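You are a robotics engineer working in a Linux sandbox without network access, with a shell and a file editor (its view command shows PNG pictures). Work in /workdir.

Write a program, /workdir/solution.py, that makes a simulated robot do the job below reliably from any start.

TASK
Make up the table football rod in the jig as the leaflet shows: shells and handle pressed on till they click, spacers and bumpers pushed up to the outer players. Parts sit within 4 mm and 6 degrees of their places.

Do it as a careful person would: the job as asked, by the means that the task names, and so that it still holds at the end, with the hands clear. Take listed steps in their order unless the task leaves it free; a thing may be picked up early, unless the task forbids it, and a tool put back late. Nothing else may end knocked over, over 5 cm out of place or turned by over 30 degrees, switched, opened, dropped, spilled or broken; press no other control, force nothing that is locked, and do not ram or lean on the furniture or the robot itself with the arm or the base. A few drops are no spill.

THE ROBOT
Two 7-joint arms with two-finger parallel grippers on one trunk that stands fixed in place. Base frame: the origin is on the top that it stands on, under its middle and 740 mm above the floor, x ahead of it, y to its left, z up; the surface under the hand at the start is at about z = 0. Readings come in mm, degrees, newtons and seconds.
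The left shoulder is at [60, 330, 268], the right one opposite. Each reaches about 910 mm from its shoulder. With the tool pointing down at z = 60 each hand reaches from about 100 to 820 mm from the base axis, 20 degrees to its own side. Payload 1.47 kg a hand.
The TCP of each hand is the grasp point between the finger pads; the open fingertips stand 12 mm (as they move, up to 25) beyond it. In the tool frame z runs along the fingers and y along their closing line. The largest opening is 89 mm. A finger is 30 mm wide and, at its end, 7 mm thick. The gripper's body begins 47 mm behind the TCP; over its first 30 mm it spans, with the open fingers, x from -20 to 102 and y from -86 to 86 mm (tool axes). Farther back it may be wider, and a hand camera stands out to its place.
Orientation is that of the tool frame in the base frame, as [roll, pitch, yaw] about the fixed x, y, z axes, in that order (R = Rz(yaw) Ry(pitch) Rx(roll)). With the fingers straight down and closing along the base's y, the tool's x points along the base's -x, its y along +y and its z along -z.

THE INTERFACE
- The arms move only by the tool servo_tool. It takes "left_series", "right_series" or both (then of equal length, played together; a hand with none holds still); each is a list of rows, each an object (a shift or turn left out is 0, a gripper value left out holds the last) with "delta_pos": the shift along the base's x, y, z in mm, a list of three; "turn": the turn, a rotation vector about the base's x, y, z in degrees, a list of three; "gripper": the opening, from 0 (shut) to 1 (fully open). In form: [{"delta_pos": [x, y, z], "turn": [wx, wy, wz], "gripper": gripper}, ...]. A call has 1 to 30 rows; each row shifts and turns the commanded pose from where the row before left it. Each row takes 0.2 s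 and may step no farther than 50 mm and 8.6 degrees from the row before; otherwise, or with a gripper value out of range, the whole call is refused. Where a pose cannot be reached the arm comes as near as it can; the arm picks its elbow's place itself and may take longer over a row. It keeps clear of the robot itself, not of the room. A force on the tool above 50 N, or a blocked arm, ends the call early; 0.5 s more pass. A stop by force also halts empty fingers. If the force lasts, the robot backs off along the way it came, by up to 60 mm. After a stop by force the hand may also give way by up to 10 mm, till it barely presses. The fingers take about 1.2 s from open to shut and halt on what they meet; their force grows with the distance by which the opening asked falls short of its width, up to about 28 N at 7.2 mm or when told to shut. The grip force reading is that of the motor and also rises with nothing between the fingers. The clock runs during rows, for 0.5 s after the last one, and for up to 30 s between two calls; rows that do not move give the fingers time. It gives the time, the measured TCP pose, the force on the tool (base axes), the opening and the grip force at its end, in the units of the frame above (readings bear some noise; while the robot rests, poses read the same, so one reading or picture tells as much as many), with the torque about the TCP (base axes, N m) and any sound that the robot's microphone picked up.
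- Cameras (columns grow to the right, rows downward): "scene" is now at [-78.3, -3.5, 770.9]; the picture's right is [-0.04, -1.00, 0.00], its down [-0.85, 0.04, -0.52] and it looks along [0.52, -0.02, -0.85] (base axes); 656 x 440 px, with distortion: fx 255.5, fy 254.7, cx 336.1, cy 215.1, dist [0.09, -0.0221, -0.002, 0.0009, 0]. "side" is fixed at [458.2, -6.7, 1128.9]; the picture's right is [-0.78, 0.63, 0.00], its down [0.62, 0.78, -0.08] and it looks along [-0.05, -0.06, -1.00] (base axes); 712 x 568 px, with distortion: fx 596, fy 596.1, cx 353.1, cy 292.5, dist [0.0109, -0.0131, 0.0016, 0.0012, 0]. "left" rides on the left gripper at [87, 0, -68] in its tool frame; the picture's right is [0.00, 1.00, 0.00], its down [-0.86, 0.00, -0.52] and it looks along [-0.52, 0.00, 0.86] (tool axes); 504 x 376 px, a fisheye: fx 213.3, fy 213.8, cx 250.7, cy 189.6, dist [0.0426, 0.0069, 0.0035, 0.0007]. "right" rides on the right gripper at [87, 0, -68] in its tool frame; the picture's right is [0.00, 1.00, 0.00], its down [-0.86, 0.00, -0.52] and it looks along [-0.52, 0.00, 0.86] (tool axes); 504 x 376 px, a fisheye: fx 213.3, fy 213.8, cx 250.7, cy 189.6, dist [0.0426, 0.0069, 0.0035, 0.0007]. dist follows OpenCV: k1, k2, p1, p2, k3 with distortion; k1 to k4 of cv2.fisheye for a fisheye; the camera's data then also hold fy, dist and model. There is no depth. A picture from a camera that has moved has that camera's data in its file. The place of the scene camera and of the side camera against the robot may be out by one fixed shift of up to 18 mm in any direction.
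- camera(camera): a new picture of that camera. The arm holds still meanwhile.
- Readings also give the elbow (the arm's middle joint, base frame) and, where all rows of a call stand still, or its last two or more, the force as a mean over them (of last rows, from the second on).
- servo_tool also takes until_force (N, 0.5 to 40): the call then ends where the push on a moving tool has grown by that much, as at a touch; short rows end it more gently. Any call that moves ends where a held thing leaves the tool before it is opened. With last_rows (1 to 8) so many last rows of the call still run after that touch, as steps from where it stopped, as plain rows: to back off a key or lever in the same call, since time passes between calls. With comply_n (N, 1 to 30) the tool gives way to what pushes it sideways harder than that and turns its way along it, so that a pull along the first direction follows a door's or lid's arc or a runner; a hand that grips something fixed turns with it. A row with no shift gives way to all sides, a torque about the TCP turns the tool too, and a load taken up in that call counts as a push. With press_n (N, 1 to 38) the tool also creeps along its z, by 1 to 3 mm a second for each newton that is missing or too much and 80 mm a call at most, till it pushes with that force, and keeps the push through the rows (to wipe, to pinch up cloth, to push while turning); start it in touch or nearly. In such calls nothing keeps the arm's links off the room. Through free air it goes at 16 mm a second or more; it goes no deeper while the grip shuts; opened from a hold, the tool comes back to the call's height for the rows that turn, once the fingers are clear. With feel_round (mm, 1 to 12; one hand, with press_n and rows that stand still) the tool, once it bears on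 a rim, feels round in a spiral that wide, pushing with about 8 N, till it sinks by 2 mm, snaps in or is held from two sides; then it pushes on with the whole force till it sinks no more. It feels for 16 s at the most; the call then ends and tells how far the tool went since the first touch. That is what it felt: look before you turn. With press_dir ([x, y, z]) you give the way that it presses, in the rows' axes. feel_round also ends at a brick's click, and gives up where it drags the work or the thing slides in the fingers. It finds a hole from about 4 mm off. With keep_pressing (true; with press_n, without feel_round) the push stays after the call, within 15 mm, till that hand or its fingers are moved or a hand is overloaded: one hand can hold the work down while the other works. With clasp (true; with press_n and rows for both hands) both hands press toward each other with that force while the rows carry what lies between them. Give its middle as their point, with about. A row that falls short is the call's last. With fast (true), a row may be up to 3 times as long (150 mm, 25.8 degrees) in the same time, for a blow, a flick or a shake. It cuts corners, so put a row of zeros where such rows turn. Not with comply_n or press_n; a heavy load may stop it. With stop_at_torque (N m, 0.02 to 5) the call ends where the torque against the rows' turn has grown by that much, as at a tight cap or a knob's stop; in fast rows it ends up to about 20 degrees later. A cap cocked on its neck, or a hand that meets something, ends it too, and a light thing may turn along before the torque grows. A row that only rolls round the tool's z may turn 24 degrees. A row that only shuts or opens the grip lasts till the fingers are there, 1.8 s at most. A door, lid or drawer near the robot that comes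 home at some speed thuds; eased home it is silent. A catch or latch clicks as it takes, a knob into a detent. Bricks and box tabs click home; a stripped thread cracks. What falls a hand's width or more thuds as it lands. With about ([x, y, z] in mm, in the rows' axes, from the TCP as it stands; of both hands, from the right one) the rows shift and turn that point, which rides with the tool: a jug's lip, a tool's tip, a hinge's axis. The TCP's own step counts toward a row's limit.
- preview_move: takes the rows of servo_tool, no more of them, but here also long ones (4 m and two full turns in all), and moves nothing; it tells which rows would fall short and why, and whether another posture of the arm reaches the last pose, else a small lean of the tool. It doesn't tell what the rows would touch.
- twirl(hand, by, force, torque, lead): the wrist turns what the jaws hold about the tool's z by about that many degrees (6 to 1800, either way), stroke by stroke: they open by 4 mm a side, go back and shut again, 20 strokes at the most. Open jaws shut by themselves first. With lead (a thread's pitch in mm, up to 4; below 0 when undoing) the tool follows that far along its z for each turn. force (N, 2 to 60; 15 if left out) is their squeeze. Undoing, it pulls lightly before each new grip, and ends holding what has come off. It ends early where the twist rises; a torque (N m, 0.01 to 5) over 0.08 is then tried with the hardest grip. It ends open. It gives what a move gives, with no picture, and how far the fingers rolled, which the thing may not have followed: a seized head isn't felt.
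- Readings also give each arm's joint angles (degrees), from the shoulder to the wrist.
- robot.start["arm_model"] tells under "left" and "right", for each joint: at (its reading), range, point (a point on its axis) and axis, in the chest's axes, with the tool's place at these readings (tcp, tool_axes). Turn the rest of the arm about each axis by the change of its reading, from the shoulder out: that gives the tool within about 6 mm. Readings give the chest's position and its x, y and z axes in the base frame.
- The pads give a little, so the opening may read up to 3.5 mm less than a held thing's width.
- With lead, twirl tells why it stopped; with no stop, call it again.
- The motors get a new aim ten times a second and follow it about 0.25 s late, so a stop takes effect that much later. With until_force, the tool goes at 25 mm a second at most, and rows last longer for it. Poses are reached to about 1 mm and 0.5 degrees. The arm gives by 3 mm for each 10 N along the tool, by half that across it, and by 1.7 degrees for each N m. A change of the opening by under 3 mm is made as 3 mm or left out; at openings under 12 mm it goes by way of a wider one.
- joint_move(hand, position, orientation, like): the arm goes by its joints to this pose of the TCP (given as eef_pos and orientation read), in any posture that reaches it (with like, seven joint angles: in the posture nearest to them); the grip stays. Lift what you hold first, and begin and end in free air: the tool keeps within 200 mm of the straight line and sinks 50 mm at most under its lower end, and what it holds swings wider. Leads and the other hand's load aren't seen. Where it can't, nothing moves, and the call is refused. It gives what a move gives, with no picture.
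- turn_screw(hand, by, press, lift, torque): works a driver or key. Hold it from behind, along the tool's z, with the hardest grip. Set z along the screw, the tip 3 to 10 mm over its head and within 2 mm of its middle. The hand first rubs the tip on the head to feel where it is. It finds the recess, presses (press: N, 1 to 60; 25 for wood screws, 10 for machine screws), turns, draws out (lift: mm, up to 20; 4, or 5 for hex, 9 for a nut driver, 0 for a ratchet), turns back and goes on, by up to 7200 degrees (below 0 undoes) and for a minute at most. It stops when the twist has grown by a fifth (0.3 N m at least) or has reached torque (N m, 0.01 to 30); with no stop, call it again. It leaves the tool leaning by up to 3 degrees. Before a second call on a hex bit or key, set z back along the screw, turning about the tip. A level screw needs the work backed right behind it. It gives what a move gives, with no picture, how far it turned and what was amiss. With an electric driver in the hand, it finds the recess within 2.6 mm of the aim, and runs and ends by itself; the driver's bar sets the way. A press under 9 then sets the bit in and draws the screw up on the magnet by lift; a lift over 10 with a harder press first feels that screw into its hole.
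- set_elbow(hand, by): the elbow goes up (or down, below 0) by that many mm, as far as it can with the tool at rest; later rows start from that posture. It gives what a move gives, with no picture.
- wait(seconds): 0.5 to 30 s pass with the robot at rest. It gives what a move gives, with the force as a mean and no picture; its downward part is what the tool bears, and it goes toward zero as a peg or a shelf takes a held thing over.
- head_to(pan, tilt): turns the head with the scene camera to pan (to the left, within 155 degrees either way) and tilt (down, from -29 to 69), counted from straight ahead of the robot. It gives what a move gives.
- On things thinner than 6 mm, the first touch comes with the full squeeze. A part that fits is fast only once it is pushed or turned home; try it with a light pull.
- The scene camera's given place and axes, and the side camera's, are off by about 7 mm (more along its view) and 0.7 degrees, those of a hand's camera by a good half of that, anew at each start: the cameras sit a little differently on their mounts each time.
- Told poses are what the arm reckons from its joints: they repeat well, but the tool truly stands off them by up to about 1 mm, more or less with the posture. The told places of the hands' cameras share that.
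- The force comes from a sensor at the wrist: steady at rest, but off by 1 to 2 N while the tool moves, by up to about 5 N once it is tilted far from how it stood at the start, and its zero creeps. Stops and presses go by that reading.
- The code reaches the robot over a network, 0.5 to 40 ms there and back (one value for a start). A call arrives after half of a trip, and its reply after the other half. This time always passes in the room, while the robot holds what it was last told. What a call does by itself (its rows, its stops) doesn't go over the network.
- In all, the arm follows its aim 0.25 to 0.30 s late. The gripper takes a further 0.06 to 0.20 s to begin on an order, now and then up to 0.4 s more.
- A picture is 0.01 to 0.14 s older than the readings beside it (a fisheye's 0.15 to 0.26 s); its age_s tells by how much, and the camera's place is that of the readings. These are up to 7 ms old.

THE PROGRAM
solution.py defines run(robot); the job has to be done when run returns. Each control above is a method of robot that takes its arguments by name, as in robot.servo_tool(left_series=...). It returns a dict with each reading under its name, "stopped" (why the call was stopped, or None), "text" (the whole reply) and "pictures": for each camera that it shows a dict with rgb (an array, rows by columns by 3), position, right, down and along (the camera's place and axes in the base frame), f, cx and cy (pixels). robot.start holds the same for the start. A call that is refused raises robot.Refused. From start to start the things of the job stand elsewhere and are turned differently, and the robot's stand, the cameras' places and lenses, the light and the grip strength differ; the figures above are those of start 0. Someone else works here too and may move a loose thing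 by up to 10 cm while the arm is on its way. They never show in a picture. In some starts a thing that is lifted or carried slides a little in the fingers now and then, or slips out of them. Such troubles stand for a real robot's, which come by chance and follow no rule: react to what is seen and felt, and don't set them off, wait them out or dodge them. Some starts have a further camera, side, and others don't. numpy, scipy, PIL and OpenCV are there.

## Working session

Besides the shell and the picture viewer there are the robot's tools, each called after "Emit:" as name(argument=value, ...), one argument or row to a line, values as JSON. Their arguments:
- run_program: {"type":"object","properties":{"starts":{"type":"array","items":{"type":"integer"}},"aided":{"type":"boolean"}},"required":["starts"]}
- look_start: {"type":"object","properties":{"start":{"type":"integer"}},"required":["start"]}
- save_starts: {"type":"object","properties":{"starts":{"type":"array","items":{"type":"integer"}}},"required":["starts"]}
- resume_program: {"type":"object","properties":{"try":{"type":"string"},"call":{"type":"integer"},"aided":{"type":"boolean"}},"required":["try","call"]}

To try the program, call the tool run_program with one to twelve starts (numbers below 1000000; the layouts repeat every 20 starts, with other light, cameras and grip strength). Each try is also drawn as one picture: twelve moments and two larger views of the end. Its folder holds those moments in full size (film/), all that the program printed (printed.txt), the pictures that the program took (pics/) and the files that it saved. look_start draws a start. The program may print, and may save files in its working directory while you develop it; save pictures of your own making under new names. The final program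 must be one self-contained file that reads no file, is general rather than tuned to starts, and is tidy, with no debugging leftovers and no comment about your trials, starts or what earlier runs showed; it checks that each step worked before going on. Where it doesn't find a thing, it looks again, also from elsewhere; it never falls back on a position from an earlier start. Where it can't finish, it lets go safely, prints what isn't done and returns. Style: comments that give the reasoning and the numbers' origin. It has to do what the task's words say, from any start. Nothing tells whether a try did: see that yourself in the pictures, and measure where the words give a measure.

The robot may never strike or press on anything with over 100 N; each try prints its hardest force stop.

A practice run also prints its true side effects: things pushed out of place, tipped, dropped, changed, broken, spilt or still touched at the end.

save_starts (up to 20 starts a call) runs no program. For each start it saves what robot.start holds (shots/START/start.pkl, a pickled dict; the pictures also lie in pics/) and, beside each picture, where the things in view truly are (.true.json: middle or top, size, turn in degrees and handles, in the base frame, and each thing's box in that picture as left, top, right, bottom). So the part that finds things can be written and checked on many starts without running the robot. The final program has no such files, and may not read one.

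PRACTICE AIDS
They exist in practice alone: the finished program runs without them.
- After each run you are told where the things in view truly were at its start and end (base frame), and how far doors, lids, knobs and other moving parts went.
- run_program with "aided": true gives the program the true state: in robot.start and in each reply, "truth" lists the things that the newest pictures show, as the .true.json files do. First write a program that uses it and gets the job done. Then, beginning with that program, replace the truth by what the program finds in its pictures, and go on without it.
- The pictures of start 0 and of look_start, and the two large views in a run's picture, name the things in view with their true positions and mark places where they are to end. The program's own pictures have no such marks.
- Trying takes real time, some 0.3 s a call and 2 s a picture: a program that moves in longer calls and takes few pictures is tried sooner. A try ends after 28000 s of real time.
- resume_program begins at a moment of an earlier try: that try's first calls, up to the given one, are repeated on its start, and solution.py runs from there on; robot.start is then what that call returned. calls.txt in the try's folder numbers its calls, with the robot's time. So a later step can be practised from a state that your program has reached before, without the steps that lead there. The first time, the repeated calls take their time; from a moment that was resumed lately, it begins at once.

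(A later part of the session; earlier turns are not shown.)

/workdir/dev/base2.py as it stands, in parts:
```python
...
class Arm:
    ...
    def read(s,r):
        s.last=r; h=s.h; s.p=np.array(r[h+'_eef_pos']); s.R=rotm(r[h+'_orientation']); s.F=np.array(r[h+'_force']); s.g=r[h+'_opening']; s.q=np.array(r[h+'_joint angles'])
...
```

Emit:
run_program(
  starts=[2,15,10,3],
  aided=true,
)

```text
start 2: the program ran to its end; ended at 391 s after 139 calls; force stops 0; side effects: none; picture: runs/050_start2/film.png
truly, at the start (base frame, mm): player back shell middle [287.0, 316.0, 10.0], turned -79.0 degrees; player back shell middle [452.0, 284.0, 10.0], turned 36.0 degrees; player back shell middle [160.0, 237.0, 10.0], turned -100.0 degrees; steel rod middle [331.0, -19.0, 30.0], turned 1.0 degrees; nylon spacer middle [428.0, 123.0, 22.0], turned 90.0 degrees; rubber bumper middle [427.0, 68.0, 25.0], turned 90.0 degrees; nylon spacer middle [427.0, -152.0, 22.0], turned 90.0 degrees; rubber bumper middle [427.0, -207.0, 25.0], turned 90.0 degrees; player front shell middle [419.0, -409.0, 7.0], turned -38.0 degrees; player front shell middle [225.0, -324.0, 7.0], turned 157.0 degrees; player front shell middle [249.0, -593.0, 7.0], turned 84.0 degrees; rod handle middle [427.0, -44.0, 27.0], turned -90.0 degrees; leaflet middle [577.0, -30.0, 133.0], turned -94.0 degrees; grooved batten middle [427.0, -42.0, 6.0], turned -90.0 degrees; rod rest middle [331.0, -17.0, 16.0], turned -89.0 degrees
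truly, at the end (base frame, mm): player back shell middle [287.0, 316.0, 10.0], turned -79.0 degrees; player back shell middle [452.0, 284.0, 10.0], turned 36.0 degrees; player back shell middle [160.0, 237.0, 10.0], turned -100.0 degrees; steel rod middle [331.0, -19.0, 30.0], turned 1.0 degrees; nylon spacer middle [428.0, 123.0, 22.0], turned 90.0 degrees; rubber bumper middle [427.0, 68.0, 25.0], turned 90.0 degrees; nylon spacer middle [427.0, -152.0, 22.0], turned 90.0 degrees; rubber bumper middle [427.0, -207.0, 25.0], turned 90.0 degrees; player front shell middle [419.0, -409.0, 7.0], turned -38.0 degrees; player front shell middle [225.0, -324.0, 7.0], turned 157.0 degrees; player front shell middle [249.0, -593.0, 7.0], turned 84.0 degrees; rod handle middle [427.0, -44.0, 27.0], turned -90.0 degrees
Not done, or not made sure of: the right back shell, the middle back s

start 15: the program ran to its end; ended at 298 s after 150 calls; force stops 0; side effects: none; picture: runs/050_start15/film.png
truly, at the start (base frame, mm): player back shell middle [361.0, 347.0, 10.0], turned 42.0 degrees; player back shell middle [351.0, 143.0, 10.0], turned 55.0 degrees; player back shell middle [259.0, 414.0, 10.0], turned 15.0 degrees; steel rod middle [245.0, -68.0, 30.0], turned 0.0 degrees; nylon spacer middle [324.0, -9.0, 22.0], turned 90.0 degrees; rubber bumper middle [323.0, -64.0, 25.0], turned 90.0 degrees; nylon spacer middle [321.0, -284.0, 22.0], turned 90.0 degrees; rubber bumper middle [321.0, -339.0, 25.0], turned 90.0 degrees; player front shell middle [196.0, -340.0, 7.0], turned -31.0 degrees; player front shell middle [476.0, -490.0, 7.0], turned 28.0 degrees; player front shell middle [152.0, -479.0, 7.0], turned 35.0 degrees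; rod handle middle [322.0, -176.0, 27.0], turned -90.0 degrees; leaflet middle [535.0, -97.0, 133.0], turned -88.0 degrees; grooved batten middle [322.0, -174.0, 6.0], turned -90.0 degrees; rod rest middle [246.0, -65.0, 16.0], turned -90.0 degrees
truly, at the end (base frame, mm): player back shell middle [361.0, 347.0, 10.0], turned 42.0 degrees; player back shell middle [351.0, 143.0, 10.0], turned 55.0 degrees; player back shell middle [259.0, 414.0, 10.0], turned 15.0 degrees; steel rod middle [245.0, -68.0, 30.0], turned 0.0 degrees; nylon spacer middle [324.0, -9.0, 22.0], turned 90.0 degrees; rubber bumper middle [323.0, -64.0, 25.0], turned 90.0 degrees; nylon spacer middle [321.0, -284.0, 22.0], turned 90.0 degrees; rubber bumper middle [321.0, -339.0, 25.0], turned 90.0 degrees; player front shell middle [196.0, -340.0, 7.0], turned -31.0 degrees; player front shell middle [476.0, -490.0, 7.0], turned 28.0 degrees; player front shell middle [152.0, -479.0, 7.0], turned 35.0 degrees; rod handle middle [322.0, -176.0, 27.0], turned -90.0 degrees
Not done, or not made sure of: the right back shell, the middle back s

start 10: the program ran to its end; ended at 334 s after 141 calls; force stops 0; side effects: none; picture: runs/050_start10/film.png
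truly, at the start (base frame, mm): player back shell middle [202.0, 264.0, 10.0], turned 174.0 degrees; player back shell middle [304.0, 252.0, 10.0], turned -147.0 degrees; player back shell middle [498.0, 135.0, 10.0], turned 75.0 degrees; steel rod middle [333.0, -160.0, 30.0], turned 1.0 degrees; nylon spacer middle [399.0, 18.0, 22.0], turned 92.0 degrees; rubber bumper middle [401.0, -37.0, 25.0], turned 92.0 degrees; nylon spacer middle [408.0, -257.0, 22.0], turned 92.0 degrees; rubber bumper middle [410.0, -312.0, 25.0], turned 92.0 degrees; player front shell middle [275.0, -378.0, 7.0], turned 121.0 degrees; player front shell middle [287.0, -508.0, 7.0], turned -83.0 degrees; player front shell middle [255.0, -653.0, 7.0], turned -121.0 degrees; rod handle middle [405.0, -149.0, 27.0], turned -88.0 degrees; leaflet middle [552.0, -156.0, 133.0], turned -92.0 degrees; grooved batten middle [405.0, -147.0, 6.0], turned -88.0 degrees; rod rest middle [334.0, -157.0, 16.0], turned -89.0 degrees
truly, at the end (base frame, mm): player back shell middle [202.0, 264.0, 10.0], turned 174.0 degrees; player back shell middle [304.0, 252.0, 10.0], turned -147.0 degrees; player back shell middle [498.0, 135.0, 10.0], turned 75.0 degrees; steel rod middle [333.0, -160.0, 30.0], turned 1.0 degrees; nylon spacer middle [399.0, 18.0, 22.0], turned 92.0 degrees; rubber bumper middle [401.0, -37.0, 25.0], turned 92.0 degrees; nylon spacer middle [408.0, -257.0, 22.0], turned 92.0 degrees; rubber bumper middle [410.0, -312.0, 25.0], turned 92.0 degrees; player front shell middle [275.0, -378.0, 7.0], turned 121.0 degrees; player front shell middle [287.0, -508.0, 7.0], turned -83.0 degrees; player front shell middle [255.0, -653.0, 7.0], turned -121.0 degrees; rod handle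 middle [405.0, -149.0, 27.0], turned -88.0 degrees
Not done, or not made sure of: the right back shell, the middle back s

start 3: the program ran to its end; ended at 251 s after 142 calls; force stops 0; side effects: none; picture: runs/050_start3/film.png
truly, at the start (base frame, mm): player back shell middle [495.0, 298.0, 10.0], turned -178.0 degrees; player back shell middle [346.0, 311.0, 10.0], turned 141.0 degrees; player back shell middle [219.0, 237.0, 10.0], turned 119.0 degrees; steel rod middle [385.0, -33.0, 30.0], turned -1.0 degrees; nylon spacer middle [507.0, 163.0, 22.0], turned 80.0 degrees; rubber bumper middle [498.0, 109.0, 25.0], turned 80.0 degrees; nylon spacer middle [461.0, -108.0, 22.0], turned 80.0 degrees; rubber bumper middle [452.0, -162.0, 25.0], turned 80.0 degrees; player front shell middle [337.0, -269.0, 7.0], turned 14.0 degrees; player front shell middle [221.0, -355.0, 7.0], turned 61.0 degrees; player front shell middle [528.0, -372.0, 7.0], turned -171.0 degrees; rod handle middle [479.0, -2.0, 27.0], turned -100.0 degrees; rod rest middle [385.0, -31.0, 16.0], turned -91.0 degrees; grooved batten middle [480.0, 0.0, 6.0], turned -100.0 degrees; leaflet middle [650.0, -1.0, 133.0], turned -89.0 degrees
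truly, at the end (base frame, mm): player back shell middle [495.0, 298.0, 10.0], turned -178.0 degrees; player back shell middle [346.0, 311.0, 10.0], turned 141.0 degrees; player back shell middle [219.0, 237.0, 10.0], turned 119.0 degrees; steel rod middle [385.0, -33.0, 30.0], turned -1.0 degrees; nylon spacer middle [507.0, 163.0, 22.0], turned 80.0 degrees; rubber bumper middle [498.0, 109.0, 25.0], turned 80.0 degrees; nylon spacer middle [461.0, -108.0, 22.0], turned 80.0 degrees; rubber bumper middle [452.0, -162.0, 25.0], turned 80.0 degrees; player front shell middle [337.0, -269.0, 7.0], turned 14.0 degrees; player front shell middle [221.0, -355.0, 7.0], turned 61.0 degrees; player front shell middle [528.0, -372.0, 7.0], turned -171.0 degrees; rod handle middle [479.0, -2.0, 27.0], turned -100.0 degrees
Not done, or not made sure of: the right back shell, the middle back s
```

```bash
cd /workdir && grep -h VIRT runs/050_*/log.txt | sed -E 's/\([0-9,]+\)//' | awk '{print ($0~/drag/?"drag":($0~/aside/?"aside":"direct")), $(NF-2)}' | sort | uniq -c; grep -h VIRT runs/050_*/log.txt | awk '$(NF-1)>8 || /NONE/' | cut -c1-120
```

```text
     29 aside OK
     27 direct OK
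     40 drag OK
```

```bash
cd /workdir && cat mk.sh && ./mk.sh final && cp solution.py tmp/final_051.py && awk 'length>100' solution.py | head && wc solution.py && python3 -c "import ast;ast.parse(open('solution.py').read())" && diff tmp/final_048.py solution.py | head -200
```

```text
#!/bin/bash
cd /workdir; if [ "$1" = final ]; then cat src/*.py > solution.py; else cat src/*.py dev/dbg.py $1 > solution.py; fi; (cd tmp; python3 -c "exec(open('../solution.py').read())")
  2185  14206 106934 solution.py
1174c1174,1175
< # The shut fingers with the long edge of one tip on a point: they need the least room like this.
---
> # The shut fingers with their tips' long edge on a point, where they need the least room, or with
> # the short one, which lets the hand lean along the rod.
1176,1177c1177,1179
<     Hold(turn(yaw * Z) @ turn(lean * Y) @ tool_pose([-7, 0, tip_length(0)], twist), 0, 0)
<     for yaw, lean, twist in product(range(0, 360, 30), (5, 25, 45), (-90, 90))]
---
>     Hold(turn(yaw * Z) @ turn(lean * Y) @ tool_pose([-edge, 0, tip_length(0)], twist), 0, 0,
>          cost=2 * edge) for yaw, lean in product(range(0, 360, 30), (5, 25, 45))
>     for twist, edge in ((-90, 7), (90, 7), (0, FINGER_HALF), (180, FINGER_HALF))]
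1189c1191,1194
<     """The points of a part's upper side that lie over the middles of its solids."""
---
>     """The points of a part's upper side that lie over the middles of its solids.
> 
>     A shell's broad sections also count 4 mm from their sides, as the rod may cover the middle.
>     """
1191c1196,1199
<     eyes = {tuple(carry(pose, solid.middle)[:2].round()) + (200,) for solid in model.solids}
---
>     spots = [solid.middle for solid in model.solids] + [
>         solid.middle + side * (solid.half[1] - 4) * Y for solid in model.solids for side in (-1, 1)
>         if model in SHELLS and solid.half[1] > 12]
>     eyes = {tuple(carry(pose, spot)[:2].round()) + (200,) for spot in spots}
1469c1477
<         for cost, way in cheapest_first(ways)[:20]:
---
>         for cost, way in ways:
1483,1490c1491,1498
<             plans = []
<             for plan in starts:
<                 # Drawn along a line that misses its middle, a part swings round and stays behind.
<                 lever = abs(np.cross(place(plan.source) - place(part.pose), unit(way))[2])
<                 cost = run_cost(plan.arm, plan.source, plan.hold, things, way / 4, way)
<                 plans.append(plan._replace(cost=plan.cost + cost + 2 * lever,
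<                                            target=shift(way) @ plan.source))
<             yield from cheapest_first(plans)[:6]
---
>             # Drawn along a line that misses its middle, a part swings round and stays behind.
>             across = np.cross(Z, unit(way))
>             plans = sorted(starts, key=lambda plan: plan.cost + 2 * abs(
>                 (place(plan.source) - place(part.pose)) @ across))
>             yield from islice((
>                 plan._replace(target=shift(way) @ plan.source) for plan in plans
>                 if run_cost(plan.arm, plan.source, plan.hold, things, way / 4, way)
>                 < plan.cost + 60), 6)
1913c1921
<         raise Trouble(f"no hand could fetch a {part.model.name} from where it lay")
---
>         raise Trouble(f"a {part.model.name} lay where no hand could grip it")
```

Emit:
run_program(
  starts=[362,375,376,377,381,364,367,370,373,379],
)

```text
start 362: the program ran to its end; ended at 1011 s after 551 calls; force stops 0; side effects: none; picture: runs/051_start362/film.png
truly, at the start (base frame, mm): player back shell middle [287.0, 316.0, 10.0], turned -79.0 degrees; player back shell middle [452.0, 284.0, 10.0], turned 36.0 degrees; player back shell middle [160.0, 237.0, 10.0], turned -100.0 degrees; steel rod middle [331.0, -19.0, 30.0], turned 1.0 degrees; nylon spacer middle [428.0, 123.0, 22.0], turned 90.0 degrees; rubber bumper middle [427.0, 68.0, 25.0], turned 90.0 degrees; nylon spacer middle [427.0, -152.0, 22.0], turned 90.0 degrees; rubber bumper middle [427.0, -207.0, 25.0], turned 90.0 degrees; player front shell middle [419.0, -409.0, 7.0], turned -38.0 degrees; player front shell middle [225.0, -324.0, 7.0], turned 157.0 degrees; player front shell middle [249.0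, -593.0, 7.0], turned 84.0 degrees; rod handle middle [427.0, -44.0, 27.0], turned -90.0 degrees; leaflet middle [577.0, -30.0, 133.0], turned -94.0 degrees; rod rest middle [331.0, -17.0, 16.0], turned -89.0 degrees; grooved batten middle [427.0, -42.0, 6.0], turned -90.0 degrees
truly, at the end (base frame, mm): player back shell middle [190.0, 109.0, 34.0], turned -90.0 degrees; player back shell middle [190.0, -189.0, 34.0], turned -90.0 degrees; player back shell middle [190.0, -39.0, 34.0], turned -90.0 degrees; steel rod middle [205.0, -72.0, 38.0], turned 0.0 degrees; nylon spacer middle [205.0, 132.0, 37.0], turned 180.0 degrees; rubber bumper middle [205.0, 151.0, 37.0], turned 180.0 degrees; nylon spacer middle [205.0, -211.0, 37.0], turned 180.0 degrees; rubber bumper middle [205.0, -230.0, 37.0], turned 180.0 degrees; player front shell middle [190.0, 109.0, 45.0], turned -90.0 degrees; player front shell middle [190.0, -189.0, 45.0], turned -90.0 degrees; player front shell middle [190.0, -39.0, 45.0], turned -90.0 degrees; rod handle middle [205.0, -342.0, 38.0], turned 180.0 degrees
Setback: a back shell does not lie where it did.
The rod is made up.

start 375: the program ran to its end; ended at 1071 s after 594 calls; force stops 0; side effects: none; picture: runs/051_start375/film.png
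truly, at the start (base frame, mm): player back shell middle [361.0, 347.0, 10.0], turned 42.0 degrees; player back shell middle [351.0, 143.0, 10.0], turned 55.0 degrees; player back shell middle [259.0, 414.0, 10.0], turned 15.0 degrees; steel rod middle [245.0, -68.0, 30.0], turned 0.0 degrees; nylon spacer middle [324.0, -9.0, 22.0], turned 90.0 degrees; rubber bumper middle [323.0, -64.0, 25.0], turned 90.0 degrees; nylon spacer middle [321.0, -284.0, 22.0], turned 90.0 degrees; rubber bumper middle [321.0, -339.0, 25.0], turned 90.0 degrees; player front shell middle [196.0, -340.0, 7.0], turned -31.0 degrees; player front shell middle [476.0, -490.0, 7.0], turned 28.0 degrees; player front shell middle [152.0, -479.0, 7.0], turned 35.0 degrees; rod handle middle [322.0, -176.0, 27.0], turned -90.0 degrees; leaflet middle [535.0, -97.0, 133.0], turned -88.0 degrees; grooved batten middle [322.0, -174.0, 6.0], turned -90.0 degrees; rod rest middle [246.0, -65.0, 16.0], turned -90.0 degrees
truly, at the end (base frame, mm): player back shell middle [140.0, 109.0, 34.0], turned -90.0 degrees; player back shell middle [140.0, -39.0, 34.0], turned -90.0 degrees; player back shell middle [141.0, -189.0, 34.0], turned -90.0 degrees; steel rod middle [155.0, -71.0, 38.0], turned 0.0 degrees; nylon spacer middle [154.0, 132.0, 37.0], turned -180.0 degrees; rubber bumper middle [154.0, 151.0, 37.0], turned -180.0 degrees; nylon spacer middle [155.0, -211.0, 37.0], turned -180.0 degrees; rubber bumper middle [156.0, -230.0, 37.0], turned -180.0 degrees; player front shell middle [140.0, -189.0, 45.0], turned -90.0 degrees; player front shell middle [139.0, -39.0, 45.0], turned -90.0 degrees; player front shell middle [139.0, 109.0, 45.0], turned -90.0 degrees; rod handle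 middle [156.0, -341.0, 38.0], turned -180.0 degrees
The rod is made up.

start 376: the program ran to its end; ended at 1240 s after 646 calls; force stops 0; side effects: none; picture: runs/051_start376/film.png
truly, at the start (base frame, mm): player back shell middle [394.0, 198.0, 10.0], turned 26.0 degrees; player back shell middle [208.0, 387.0, 10.0], turned 157.0 degrees; player back shell middle [235.0, 242.0, 10.0], turned -96.0 degrees; steel rod middle [273.0, -109.0, 30.0], turned 3.0 degrees; nylon spacer middle [342.0, 42.0, 22.0], turned 94.0 degrees; rubber bumper middle [346.0, -13.0, 25.0], turned 94.0 degrees; nylon spacer middle [361.0, -233.0, 22.0], turned 94.0 degrees; rubber bumper middle [364.0, -288.0, 25.0], turned 94.0 degrees; player front shell middle [274.0, -396.0, 7.0], turned 55.0 degrees; player front shell middle [435.0, -424.0, 7.0], turned 55.0 degrees; player front shell middle [390.0, -592.0, 7.0], turned -151.0 degrees; rod handle middle [353.0, -125.0, 27.0], turned -86.0 degrees; leaflet middle [529.0, -124.0, 133.0], turned -92.0 degrees; grooved batten middle [353.0, -123.0, 6.0], turned -86.0 degrees; rod rest middle [273.0, -107.0, 16.0], turned -87.0 degrees
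truly, at the end (base frame, mm): player back shell middle [140.0, -39.0, 34.0], turned -90.0 degrees; player back shell middle [141.0, -189.0, 34.0], turned -90.0 degrees; player back shell middle [140.0, 109.0, 34.0], turned -90.0 degrees; steel rod middle [155.0, -72.0, 38.0], turned 0.0 degrees; nylon spacer middle [155.0, 132.0, 37.0], turned -180.0 degrees; rubber bumper middle [155.0, 151.0, 37.0], turned 180.0 degrees; nylon spacer middle [156.0, -211.0, 37.0], turned 180.0 degrees; rubber bumper middle [156.0, -230.0, 37.0], turned 180.0 degrees; player front shell middle [139.0, 109.0, 45.0], turned -90.0 degrees; player front shell middle [140.0, -39.0, 45.0], turned -90.0 degrees; player front shell middle [141.0, -189.0, 45.0], turned -90.0 degrees; rod handle middle [156.0, -342.0, 38.0], turned -180.0 degrees
Setback: a back shell does not lie where it did.
Setback: stopped in row 5 (left hand): the held thing left the tool; the commanded pose is now the measured one.
The rod is made up.

start 377: the program ran to its end; ended at 1294 s after 776 calls; force stops 0; side effects: none; picture: runs/051_start377/film.png
truly, at the start (base frame, mm): player back shell middle [152.0, 583.0, 10.0], turned 112.0 degrees; player back shell middle [263.0, 477.0, 10.0], turned -164.0 degrees; player back shell middle [407.0, 533.0, 10.0], turned 84.0 degrees; steel rod middle [374.0, 133.0, 30.0], turned -2.0 degrees; nylon spacer middle [456.0, 349.0, 22.0], turned 90.0 degrees; rubber bumper middle [457.0, 294.0, 25.0], turned 90.0 degrees; nylon spacer middle [458.0, 74.0, 22.0], turned 90.0 degrees; rubber bumper middle [458.0, 19.0, 25.0], turned 90.0 degrees; player front shell middle [344.0, -393.0, 7.0], turned 65.0 degrees; player front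 shell middle [397.0, -185.0, 7.0], turned 12.0 degrees; player front shell middle [224.0, -236.0, 7.0], turned -140.0 degrees; rod handle middle [457.0, 182.0, 27.0], turned -90.0 degrees; leaflet middle [630.0, 161.0, 133.0], turned -84.0 degrees; rod rest middle [374.0, 136.0, 16.0], turned -92.0 degrees; grooved batten middle [457.0, 184.0, 6.0], turned -90.0 degrees
truly, at the end (base frame, mm): player back shell middle [240.0, 211.0, 34.0], turned -90.0 degrees; player back shell middle [241.0, 359.0, 34.0], turned -90.0 degrees; player back shell middle [240.0, 61.0, 34.0], turned -90.0 degrees; steel rod middle [255.0, 178.0, 38.0], turned 0.0 degrees; nylon spacer middle [256.0, 382.0, 37.0], turned 180.0 degrees; rubber bumper middle [256.0, 401.0, 37.0], turned 180.0 degrees; nylon spacer middle [254.0, 39.0, 37.0], turned 0.0 degrees; rubber bumper middle [254.0, 20.0, 37.0], turned 1.0 degrees; player front shell middle [239.0, 61.0, 45.0], turned -90.0 degrees; player front shell middle [240.0, 211.0, 45.0], turned -90.0 degrees; player front shell middle [241.0, 359.0, 45.0], turned -90.0 degrees; rod handle middle [254.0, -92.0, 38.0], turned 180.0 degrees
Setback: stopped in row 8 (left hand): the held thing left the tool; the commanded pose is now the measured one.
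Setback: the rod does not drop into its seat.
The rod is made up.

start 381: the program ran to its end; ended at 1222 s after 654 calls; force stops 0; side effects: none; picture: runs/051_start381/film.png
truly, at the start (base frame, mm): player back shell middle [492.0, 222.0, 10.0], turned -104.0 degrees; player back shell middle [415.0, 314.0, 10.0], turned 52.0 degrees; player back shell middle [132.0, 165.0, 10.0], turned -58.0 degrees; steel rod middle [319.0, -124.0, 30.0], turned -2.0 degrees; nylon spacer middle [422.0, 81.0, 22.0], turned 86.0 degrees; rubber bumper middle [418.0, 26.0, 25.0], turned 86.0 degrees; nylon spacer middle [401.0, -194.0, 22.0], turned 86.0 degrees; rubber bumper middle [397.0, -248.0, 25.0], turned 86.0 degrees; player front shell middle [292.0, -335.0, 7.0], turned 97.0 degrees; player front shell middle [479.0, -464.0, 7.0], turned 106.0 degrees; player front shell middle [237.0, -629.0, 7.0], turned 4.0 degrees; rod handle middle [409.0, -86.0, 27.0], turned -94.0 degrees; leaflet middle [587.0, -130.0, 133.0], turned -88.0 degrees; grooved batten middle [409.0, -84.0, 6.0], turned -94.0 degrees; rod rest middle [320.0, -122.0, 16.0], turned -92.0 degrees
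truly, at the end (base frame, mm): player back shell middle [190.0, -239.0, 34.0], turned -90.0 degrees; player back shell middle [191.0, 59.0, 34.0], turned -90.0 degrees; player back shell middle [190.0, -89.0, 34.0], turned -90.0 degrees; steel rod middle [205.0, -122.0, 38.0], turned 0.0 degrees; nylon spacer middle [206.0, 82.0, 37.0], turned 180.0 degrees; rubber bumper middle [206.0, 101.0, 37.0], turned 0.0 degrees; nylon spacer middle [205.0, -261.0, 37.0], turned 180.0 degrees; rubber bumper middle [205.0, -280.0, 37.0], turned 180.0 degrees; player front shell middle [190.0, 59.0, 45.0], turned -90.0 degrees; player front shell middle [190.0, -239.0, 45.0], turned -90.0 degrees; player front shell middle [190.0, -89.0, 45.0], turned -90.0 degrees; rod handle middle [205.0, -392.0, 38.0], turned 180.0 degrees
Setback: a back shell does not lie where it did.
Setback: the rod does not lie in the grooves.
The rod is made up.

start 364: the program ran to its end; ended at 1040 s after 570 calls; force stops 0; side effects: none; picture: runs/051_start364/film.png
truly, at the start (base frame, mm): player back shell middle [519.0, 152.0, 10.0], turned 57.0 degrees; player back shell middle [338.0, 237.0, 10.0], turned 91.0 degrees; player back shell middle [480.0, 273.0, 10.0], turned -84.0 degrees; steel rod middle [355.0, -118.0, 30.0], turned -1.0 degrees; nylon spacer middle [448.0, 58.0, 22.0], turned 92.0 degrees; rubber bumper middle [451.0, 3.0, 25.0], turned 92.0 degrees; nylon spacer middle [459.0, -217.0, 22.0], turned 92.0 degrees; rubber bumper middle [461.0, -272.0, 25.0], turned 92.0 degrees; player front shell middle [266.0, -510.0, 7.0], turned -71.0 degrees; player front shell middle [340.0, -342.0, 7.0], turned -154.0 degrees; player front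 shell middle [444.0, -572.0, 7.0], turned -123.0 degrees; rod handle middle [455.0, -109.0, 27.0], turned -88.0 degrees; rod rest middle [356.0, -115.0, 16.0], turned -91.0 degrees; grooved batten middle [455.0, -107.0, 6.0], turned -88.0 degrees; leaflet middle [619.0, -200.0, 133.0], turned -84.0 degrees
truly, at the end (base frame, mm): player back shell middle [240.0, -239.0, 34.0], turned -90.0 degrees; player back shell middle [240.0, 59.0, 34.0], turned -90.0 degrees; player back shell middle [240.0, -89.0, 34.0], turned -90.0 degrees; steel rod middle [255.0, -122.0, 38.0], turned 0.0 degrees; nylon spacer middle [255.0, 82.0, 37.0], turned 180.0 degrees; rubber bumper middle [255.0, 101.0, 37.0], turned -180.0 degrees; nylon spacer middle [255.0, -261.0, 37.0], turned 180.0 degrees; rubber bumper middle [255.0, -280.0, 37.0], turned 180.0 degrees; player front shell middle [240.0, -239.0, 45.0], turned -90.0 degrees; player front shell middle [240.0, -89.0, 45.0], turned -90.0 degrees; player front shell middle [240.0, 59.0, 45.0], turned -90.0 degrees; rod handle middle [256.0, -392.0, 38.0], turned -180.0 degrees
Setback: stopped in row 5 (left hand): the held thing left the tool; the commanded pose is now the measured one.
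Setback: a back shell does not lie where it did.
The rod is made up.

start 367: the program ran to its end; ended at 1243 s after 721 calls; force stops 1, the hardest at 50 N; side effects: none; picture: runs/051_start367/film.png
truly, at the start (base frame, mm): player back shell middle [450.0, 331.0, 10.0], turned -87.0 degrees; player back shell middle [315.0, 190.0, 10.0], turned -89.0 degrees; player back shell middle [194.0, 330.0, 10.0], turned 64.0 degrees; steel rod middle [357.0, -169.0, 30.0], turned 0.0 degrees; nylon spacer middle [420.0, 6.0, 22.0], turned 90.0 degrees; rubber bumper middle [419.0, -49.0, 25.0], turned 90.0 degrees; nylon spacer middle [418.0, -269.0, 22.0], turned 90.0 degrees; rubber bumper middle [418.0, -324.0, 25.0], turned 90.0 degrees; player front shell middle [419.0, -443.0, 7.0], turned -134.0 degrees; player front shell middle [343.0, -643.0, 7.0], turned -142.0 degrees; player front shell middle [292.0, -462.0, 7.0], turned -116.0 degrees; rod handle middle [419.0, -161.0, 27.0], turned -90.0 degrees; grooved batten middle [419.0, -159.0, 6.0], turned -90.0 degrees; leaflet middle [610.0, -233.0, 133.0], turned -95.0 degrees; rod rest middle [357.0, -167.0, 16.0], turned -90.0 degrees
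truly, at the end (base frame, mm): player back shell middle [240.0, -239.0, 34.0], turned -90.0 degrees; player back shell middle [240.0, 59.0, 34.0], turned -90.0 degrees; player back shell middle [240.0, -90.0, 34.0], turned -90.0 degrees; steel rod middle [255.0, -121.0, 38.0], turned 0.0 degrees; nylon spacer middle [255.0, 82.0, 37.0], turned 180.0 degrees; rubber bumper middle [255.0, 101.0, 37.0], turned 180.0 degrees; nylon spacer middle [255.0, -261.0, 37.0], turned 180.0 degrees; rubber bumper middle [255.0, -280.0, 37.0], turned 180.0 degrees; player front shell middle [240.0, 59.0, 45.0], turned -90.0 degrees; player front shell middle [240.0, -90.0, 45.0], turned -90.0 degrees; player front shell middle [240.0, -239.0, 45.0], turned -90.0 degrees; rod handle middle [255.0, -391.0, 38.0], turned 180.0 degrees
Setback: a back shell does not lie where it did.
Setback: the right front shell does not drop into its seat.
Setback: the right front shell does not drop into its seat.
Setback: stopped in row 8 (left hand): the force on the tool passed its limit at 50 N (the readings are from after the stop); the commanded pose is now the measured one.
The rod is made up.

start 370: the program ran to its end; ended at 905 s after 495 calls; force stops 0; side effects: none; picture: runs/051_start370/film.png
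truly, at the start (base frame, mm): player back shell middle [202.0, 264.0, 10.0], turned 174.0 degrees; player back shell middle [304.0, 252.0, 10.0], turned -147.0 degrees; player back shell middle [498.0, 135.0, 10.0], turned 75.0 degrees; steel rod middle [333.0, -160.0, 30.0], turned 1.0 degrees; nylon spacer middle [399.0, 18.0, 22.0], turned 92.0 degrees; rubber bumper middle [401.0, -37.0, 25.0], turned 92.0 degrees; nylon spacer middle [408.0, -257.0, 22.0], turned 92.0 degrees; rubber bumper middle [410.0, -312.0, 25.0], turned 92.0 degrees; player front shell middle [275.0, -378.0, 7.0], turned 121.0 degrees; player front shell middle [287.0, -508.0, 7.0], turned -83.0 degrees; player front shell middle [255.0, -653.0, 7.0], turned -121.0 degrees; rod handle middle [405.0, -149.0, 27.0], turned -88.0 degrees; leaflet middle [552.0, -156.0, 133.0], turned -92.0 degrees; grooved batten middle [405.0, -147.0, 6.0], turned -88.0 degrees; rod rest middle [334.0, -157.0, 16.0], turned -89.0 degrees
truly, at the end (base frame, mm): player back shell middle [191.0, -239.0, 34.0], turned -90.0 degrees; player back shell middle [190.0, 59.0, 34.0], turned -90.0 degrees; player back shell middle [190.0, -89.0, 34.0], turned -90.0 degrees; steel rod middle [205.0, -122.0, 38.0], turned 0.0 degrees; nylon spacer middle [204.0, 82.0, 37.0], turned -180.0 degrees; rubber bumper middle [204.0, 101.0, 37.0], turned 180.0 degrees; nylon spacer middle [205.0, -261.0, 37.0], turned -180.0 degrees; rubber bumper middle [205.0, -280.0, 37.0], turned -180.0 degrees; player front shell middle [189.0, 59.0, 45.0], turned -90.0 degrees; player front shell middle [190.0, -239.0, 45.0], turned -90.0 degrees; player front shell middle [190.0, -89.0, 45.0], turned -90.0 degrees; rod handle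 middle [205.0, -392.0, 38.0], turned -180.0 degrees
The rod is made up.

start 373: the program ran to its end; ended at 879 s after 478 calls; force stops 0; side effects: none; picture: runs/051_start373/film.png
truly, at the start (base frame, mm): player back shell middle [338.0, 488.0, 10.0], turned -103.0 degrees; player back shell middle [236.0, 391.0, 10.0], turned -73.0 degrees; player back shell middle [351.0, 234.0, 10.0], turned 79.0 degrees; steel rod middle [350.0, -76.0, 30.0], turned -2.0 degrees; nylon spacer middle [439.0, 147.0, 22.0], turned 87.0 degrees; rubber bumper middle [436.0, 92.0, 25.0], turned 87.0 degrees; nylon spacer middle [425.0, -127.0, 22.0], turned 87.0 degrees; rubber bumper middle [423.0, -182.0, 25.0], turned 87.0 degrees; player front shell middle [452.0, -276.0, 7.0], turned 100.0 degrees; player front shell middle [252.0, -453.0, 7.0], turned 94.0 degrees; player front shell middle [416.0, -444.0, 7.0], turned -171.0 degrees; rod handle middle [431.0, -20.0, 27.0], turned -93.0 degrees; leaflet middle [628.0, 10.0, 133.0], turned -98.0 degrees; grooved batten middle [431.0, -18.0, 6.0], turned -93.0 degrees; rod rest middle [350.0, -74.0, 16.0], turned -92.0 degrees
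truly, at the end (base frame, mm): player back shell middle [240.0, 11.0, 34.0], turned -90.0 degrees; player back shell middle [241.0, 159.0, 34.0], turned -90.0 degrees; player back shell middle [240.0, -139.0, 34.0], turned -90.0 degrees; steel rod middle [256.0, -22.0, 38.0], turned 0.0 degrees; nylon spacer middle [256.0, 182.0, 37.0], turned 180.0 degrees; rubber bumper middle [256.0, 201.0, 37.0], turned 180.0 degrees; nylon spacer middle [255.0, -161.0, 37.0], turned 0.0 degrees; rubber bumper middle [255.0, -180.0, 37.0], turned 180.0 degrees; player front shell middle [241.0, 159.0, 45.0], turned -90.0 degrees; player front shell middle [240.0, -139.0, 45.0], turned -90.0 degrees; player front shell middle [240.0, 11.0, 45.0], turned -90.0 degrees; rod handle middle [255.0, -292.0, 38.0], turned 180.0 degrees
The rod is made up.

start 379: the program ran to its end; ended at 925 s after 502 calls; force stops 0; side effects: none; picture: runs/051_start379/film.png
truly, at the start (base frame, mm): player back shell middle [459.0, 440.0, 10.0], turned -72.0 degrees; player back shell middle [501.0, 304.0, 10.0], turned 5.0 degrees; player back shell middle [396.0, 316.0, 10.0], turned 126.0 degrees; steel rod middle [374.0, -43.0, 30.0], turned -2.0 degrees; nylon spacer middle [490.0, 149.0, 22.0], turned 82.0 degrees; rubber bumper middle [482.0, 95.0, 25.0], turned 82.0 degrees; nylon spacer middle [451.0, -123.0, 22.0], turned 82.0 degrees; rubber bumper middle [443.0, -177.0, 25.0], turned 82.0 degrees; player front shell middle [343.0, -255.0, 7.0], turned -43.0 degrees; player front shell middle [541.0, -320.0, 7.0], turned 175.0 degrees; player front shell middle [396.0, -404.0, 7.0], turned -38.0 degrees; rod handle middle [466.0, -16.0, 27.0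], turned -98.0 degrees; rod rest middle [375.0, -40.0, 16.0], turned -92.0 degrees; grooved batten middle [467.0, -14.0, 6.0], turned -98.0 degrees; leaflet middle [635.0, -21.0, 133.0], turned -92.0 degrees
truly, at the end (base frame, mm): player back shell middle [240.0, 159.0, 34.0], turned -90.0 degrees; player back shell middle [240.0, -139.0, 34.0], turned -90.0 degrees; player back shell middle [240.0, 11.0, 34.0], turned -90.0 degrees; steel rod middle [255.0, -23.0, 38.0], turned 0.0 degrees; nylon spacer middle [255.0, 182.0, 37.0], turned 180.0 degrees; rubber bumper middle [255.0, 201.0, 37.0], turned 180.0 degrees; nylon spacer middle [254.0, -161.0, 37.0], turned 0.0 degrees; rubber bumper middle [254.0, -180.0, 37.0], turned 180.0 degrees; player front shell middle [240.0, 11.0, 45.0], turned -90.0 degrees; player front shell middle [240.0, 159.0, 45.0], turned -90.0 degrees; player front shell middle [240.0, -139.0, 45.0], turned -90.0 degrees; rod handle middle [254.0, -293.0, 38.0], turned 180.0 degrees
Setback: stopped in row 5 (right hand): the held thing left the tool; the commanded pose is now the measured one.
The rod is made up.
```

```bash
cd /workdir
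ls runs/051_start367 | head; grep -n -i "limit\|passed" runs/051_start367/calls.txt | cut -c1-400 | head; wc -l runs/051_start367/calls.txt; head -5 runs/051_start367/calls.txt | cut -c1-300
```

```text
calls.txt
film
film.png
pics
printed.txt
solution.py
721 runs/051_start367/calls.txt
1 1.1 s wait
2 2.1 s wait
3 3.4 s servo_tool
4 4.8 s servo_tool
5 6.7 s servo_tool
```

View /workdir/runs/051_start367/film.png

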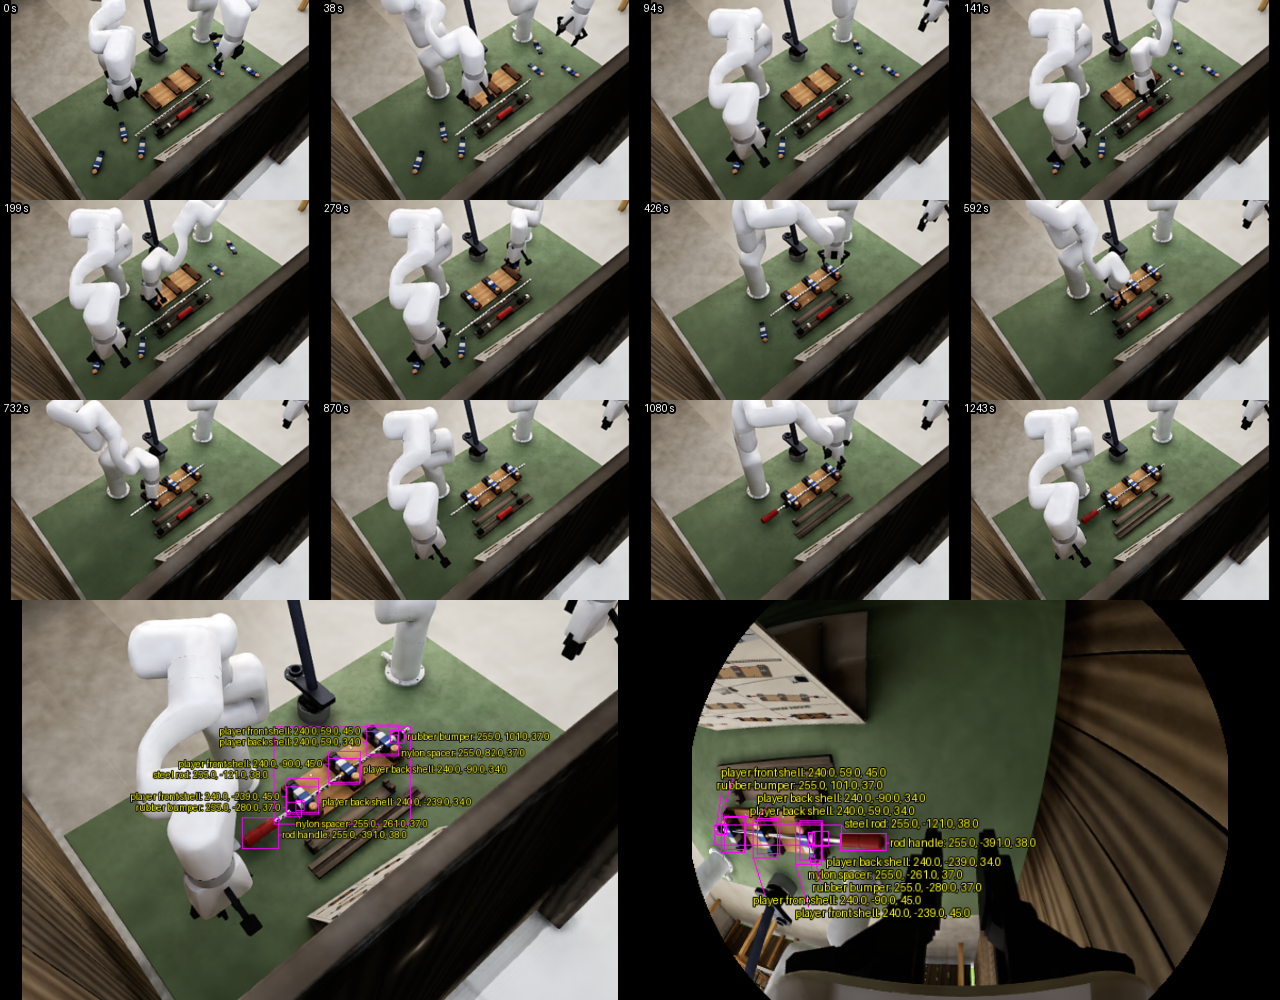

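```bash
cd /workdir && awk '$2>440 && $2<880' runs/051_start367/calls.txt | awk '{printf "%s:%s:%s ", $1,$2,substr($4,1,3)}' | fold -w 200; echo; ls runs/051_start367/pics | grep png | tr '\n' ' ' | fold -w 200; ls src; grep -n "does not drop" -r src
```

```text
256:440.7:ser 257:442.7:ser 258:444.9:ser 259:447.5:ser 260:450.0:ser 261:452.6:ser 262:455.1:ser 263:456.9:ser 264:457.9:ser 265:459.2:ser 266:463.1:ser 267:465.8:ser 268:465.8:pre 269:465.9:pre 270:
468.8:ser 271:470.0:ser 272:470.0:cam 273:471.1:ser 274:473.1:ser 275:474.9:ser 276:476.4:ser 277:479.0:ser 278:479.9:ser 279:479.9:cam 280:481.2:ser 281:482.3:ser 282:483.5:ser 283:484.6:ser 284:485.
9:ser 285:487.1:ser 286:488.2:ser 287:489.2:ser 288:490.4:ser 289:491.5:ser 290:492.5:ser 291:493.7:ser 292:494.8:ser 293:495.8:ser 294:497.0:ser 295:498.1:ser 296:499.1:ser 297:500.3:ser 298:501.4:se
r 299:502.4:ser 300:503.6:ser 301:504.8:ser 302:505.9:ser 303:507.1:ser 304:508.2:ser 305:509.2:ser 306:510.4:ser 307:511.5:ser 308:512.5:ser 309:513.7:ser 310:514.8:ser 311:515.8:ser 312:517.0:ser 31
3:518.1:ser 314:519.1:ser 315:520.3:ser 316:521.4:ser 317:522.4:ser 318:523.8:ser 319:525.1:ser 320:525.1:pre 321:526.3:ser 322:528.8:ser 323:530.0:ser 324:533.2:ser 325:534.7:ser 326:536.1:ser 327:53
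9.0:ser 328:540.4:ser 329:543.8:ser 330:545.8:ser 331:545.8:cam 332:549.2:ser 333:549.2:cam 334:554.9:ser 335:555.9:set 336:555.9:cam 337:561.4:ser 338:561.4:pre 339:561.5:pre 340:566.4:ser 341:567.6:
ser 342:567.6:cam 343:568.8:ser 344:570.7:ser 345:572.5:ser 346:574.0:ser 347:576.6:ser 348:577.5:ser 349:577.5:cam 350:578.8:ser 351:579.8:ser 352:581.0:ser 353:582.1:ser 354:583.1:ser 355:584.3:ser 
356:585.4:ser 357:586.4:ser 358:587.6:ser 359:588.7:ser 360:589.6:ser 361:590.8:ser 362:591.9:ser 363:592.8:ser 364:594.0:ser 365:595.1:ser 366:596.2:ser 367:597.4:ser 368:598.5:ser 369:599.6:ser 370:
600.8:ser 371:601.9:ser 372:603.2:ser 373:604.3:ser 374:605.4:ser 375:606.4:ser 376:607.6:ser 377:608.7:ser 378:609.8:ser 379:611.0:ser 380:612.1:ser 381:613.1:ser 382:614.3:ser 383:615.4:ser 384:616.
5:ser 385:617.7:ser 386:618.8:ser 387:619.9:ser 388:621.0:ser 389:622.3:ser 390:622.4:pre 391:623.5:ser 392:625.9:ser 393:627.0:ser 394:630.6:ser 395:632.1:ser 396:633.5:ser 397:636.4:ser 398:637.8:se
r 399:641.2:ser 400:643.2:ser 401:643.2:cam 402:646.6:ser 403:646.6:cam 404:652.3:ser 405:653.2:set 406:653.2:cam 407:658.6:ser 408:658.6:pre 409:658.6:pre 410:663.6:ser 411:664.8:ser 412:664.8:cam 41
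3:665.9:ser 414:667.9:ser 415:669.4:ser 416:671.0:ser 417:673.5:ser 418:674.5:set 419:675.5:ser 420:675.5:cam 421:676.8:ser 422:677.8:ser 423:679.1:ser 424:680.2:ser 425:681.5:ser 426:682.6:ser 427:68
3.8:ser 428:684.9:ser 429:686.2:ser 430:687.3:ser 431:688.4:ser 432:689.7:ser 433:690.8:ser 434:691.7:ser 435:692.9:ser 436:694.0:ser 437:695.4:ser 438:697.3:ser 439:698.5:ser 440:701.4:ser 441:702.9:
ser 442:704.3:ser 443:705.7:ser 444:706.6:set 445:708.5:ser 446:708.5:cam 447:713.0:ser 448:713.9:set 449:713.9:cam 450:717.3:ser 451:717.3:pre 452:720.7:ser 453:722.6:ser 454:724.6:ser 455:727.2:ser 
456:729.7:ser 457:732.3:ser 458:734.0:ser 459:735.0:ser 460:736.4:ser 461:752.6:ser 462:754.5:ser 463:754.6:pre 464:754.6:pre 465:758.4:ser 466:759.5:ser 467:759.5:cam 468:760.6:ser 469:762.5:ser 470:
764.3:ser 471:765.8:ser 472:768.4:ser 473:769.4:ser 474:769.4:cam 475:771.4:ser 476:772.4:ser 477:775.9:ser 478:779.1:ser 479:780.6:ser 480:782.0:ser 481:785.4:ser 482:785.4:pre 483:786.7:ser 484:787.
7:ser 485:789.6:ser 486:795.2:ser 487:796.1:ser 488:797.5:ser 489:803.2:ser 490:804.9:ser 491:804.9:pre 492:805.0:pre 493:808.3:ser 494:809.5:ser 495:809.5:cam 496:810.6:ser 497:812.5:ser 498:814.3:se
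r 499:815.8:ser 500:818.2:ser 501:819.2:set 502:820.2:ser 503:820.2:cam 504:822.2:ser 505:823.2:ser 506:826.7:ser 507:833.1:ser 508:834.6:ser 509:836.0:ser 510:838.8:ser 511:838.8:pre 512:840.1:ser 51
3:841.1:ser 514:843.0:ser 515:848.1:ser 516:849.0:ser 517:850.4:ser 518:869.9:ser 519:871.6:ser 520:871.7:pre 521:871.7:pre 522:875.8:ser 523:877.0:ser 524:877.0:cam 525:878.2:ser 
000_left.png 000_right.png 000_scene.png 000_side.png 020_right.png 023_right.png 027_left.png 029_left.png 034_left.png 037_left.png 039_left.png 043_right.png 046_right.png 048_right.png 052_right.p
ng 056_right.png 059_right.png 062_right.png 066_right.png 068_right.png 072_left.png 077_left.png 080_left.png 083_left.png 087_left.png 089_left.png 093_left.png 097_left.png 099_left.png 106_left.p
ng 116_left.png 120_left.png 123_left.png 130_left.png 139_left.png 153_left.png 158_left.png 164_left.png 172_left.png 180_left.png 184_left.png 190_left.png 198_left.png 205_left.png 208_left.png 21
5_right.png 230_right.png 232_right.png 238_right.png 246_right.png 254_right.png 256_right.png 273_right.png 281_right.png 288_right.png 291_right.png 313_right.png 321_right.png 375_right.png 377_ri
ght.png 380_right.png 387_right.png 394_right.png 448_right.png 450_right.png 453_right.png 460_right.png 468_right.png 495_right.png 498_right.png 517_left.png 524_left.png 546_right.png 555_right.pn
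g 577_left.png 584_left.png 606_right.png 613_right.png 635_right.png 642_right.png 666_right.png 669_right.png 681_right.png 683_right.png 685_right.png 687_right.png 689_right.png 692_right.png 695_
right.png 698_right.png 720_left.png 725_left.png 738_right.png 741_right.png 743_right.png 745_right.png 747_right.png 749_right.png 752_right.png 755_right.png a_head.py
b_shapes.py
c_vision.py
d_arm.py
e_plan.py
f_job.py
src/f_job.py:435:        raise Trouble(f"{step.name} does not drop into its seat")
```

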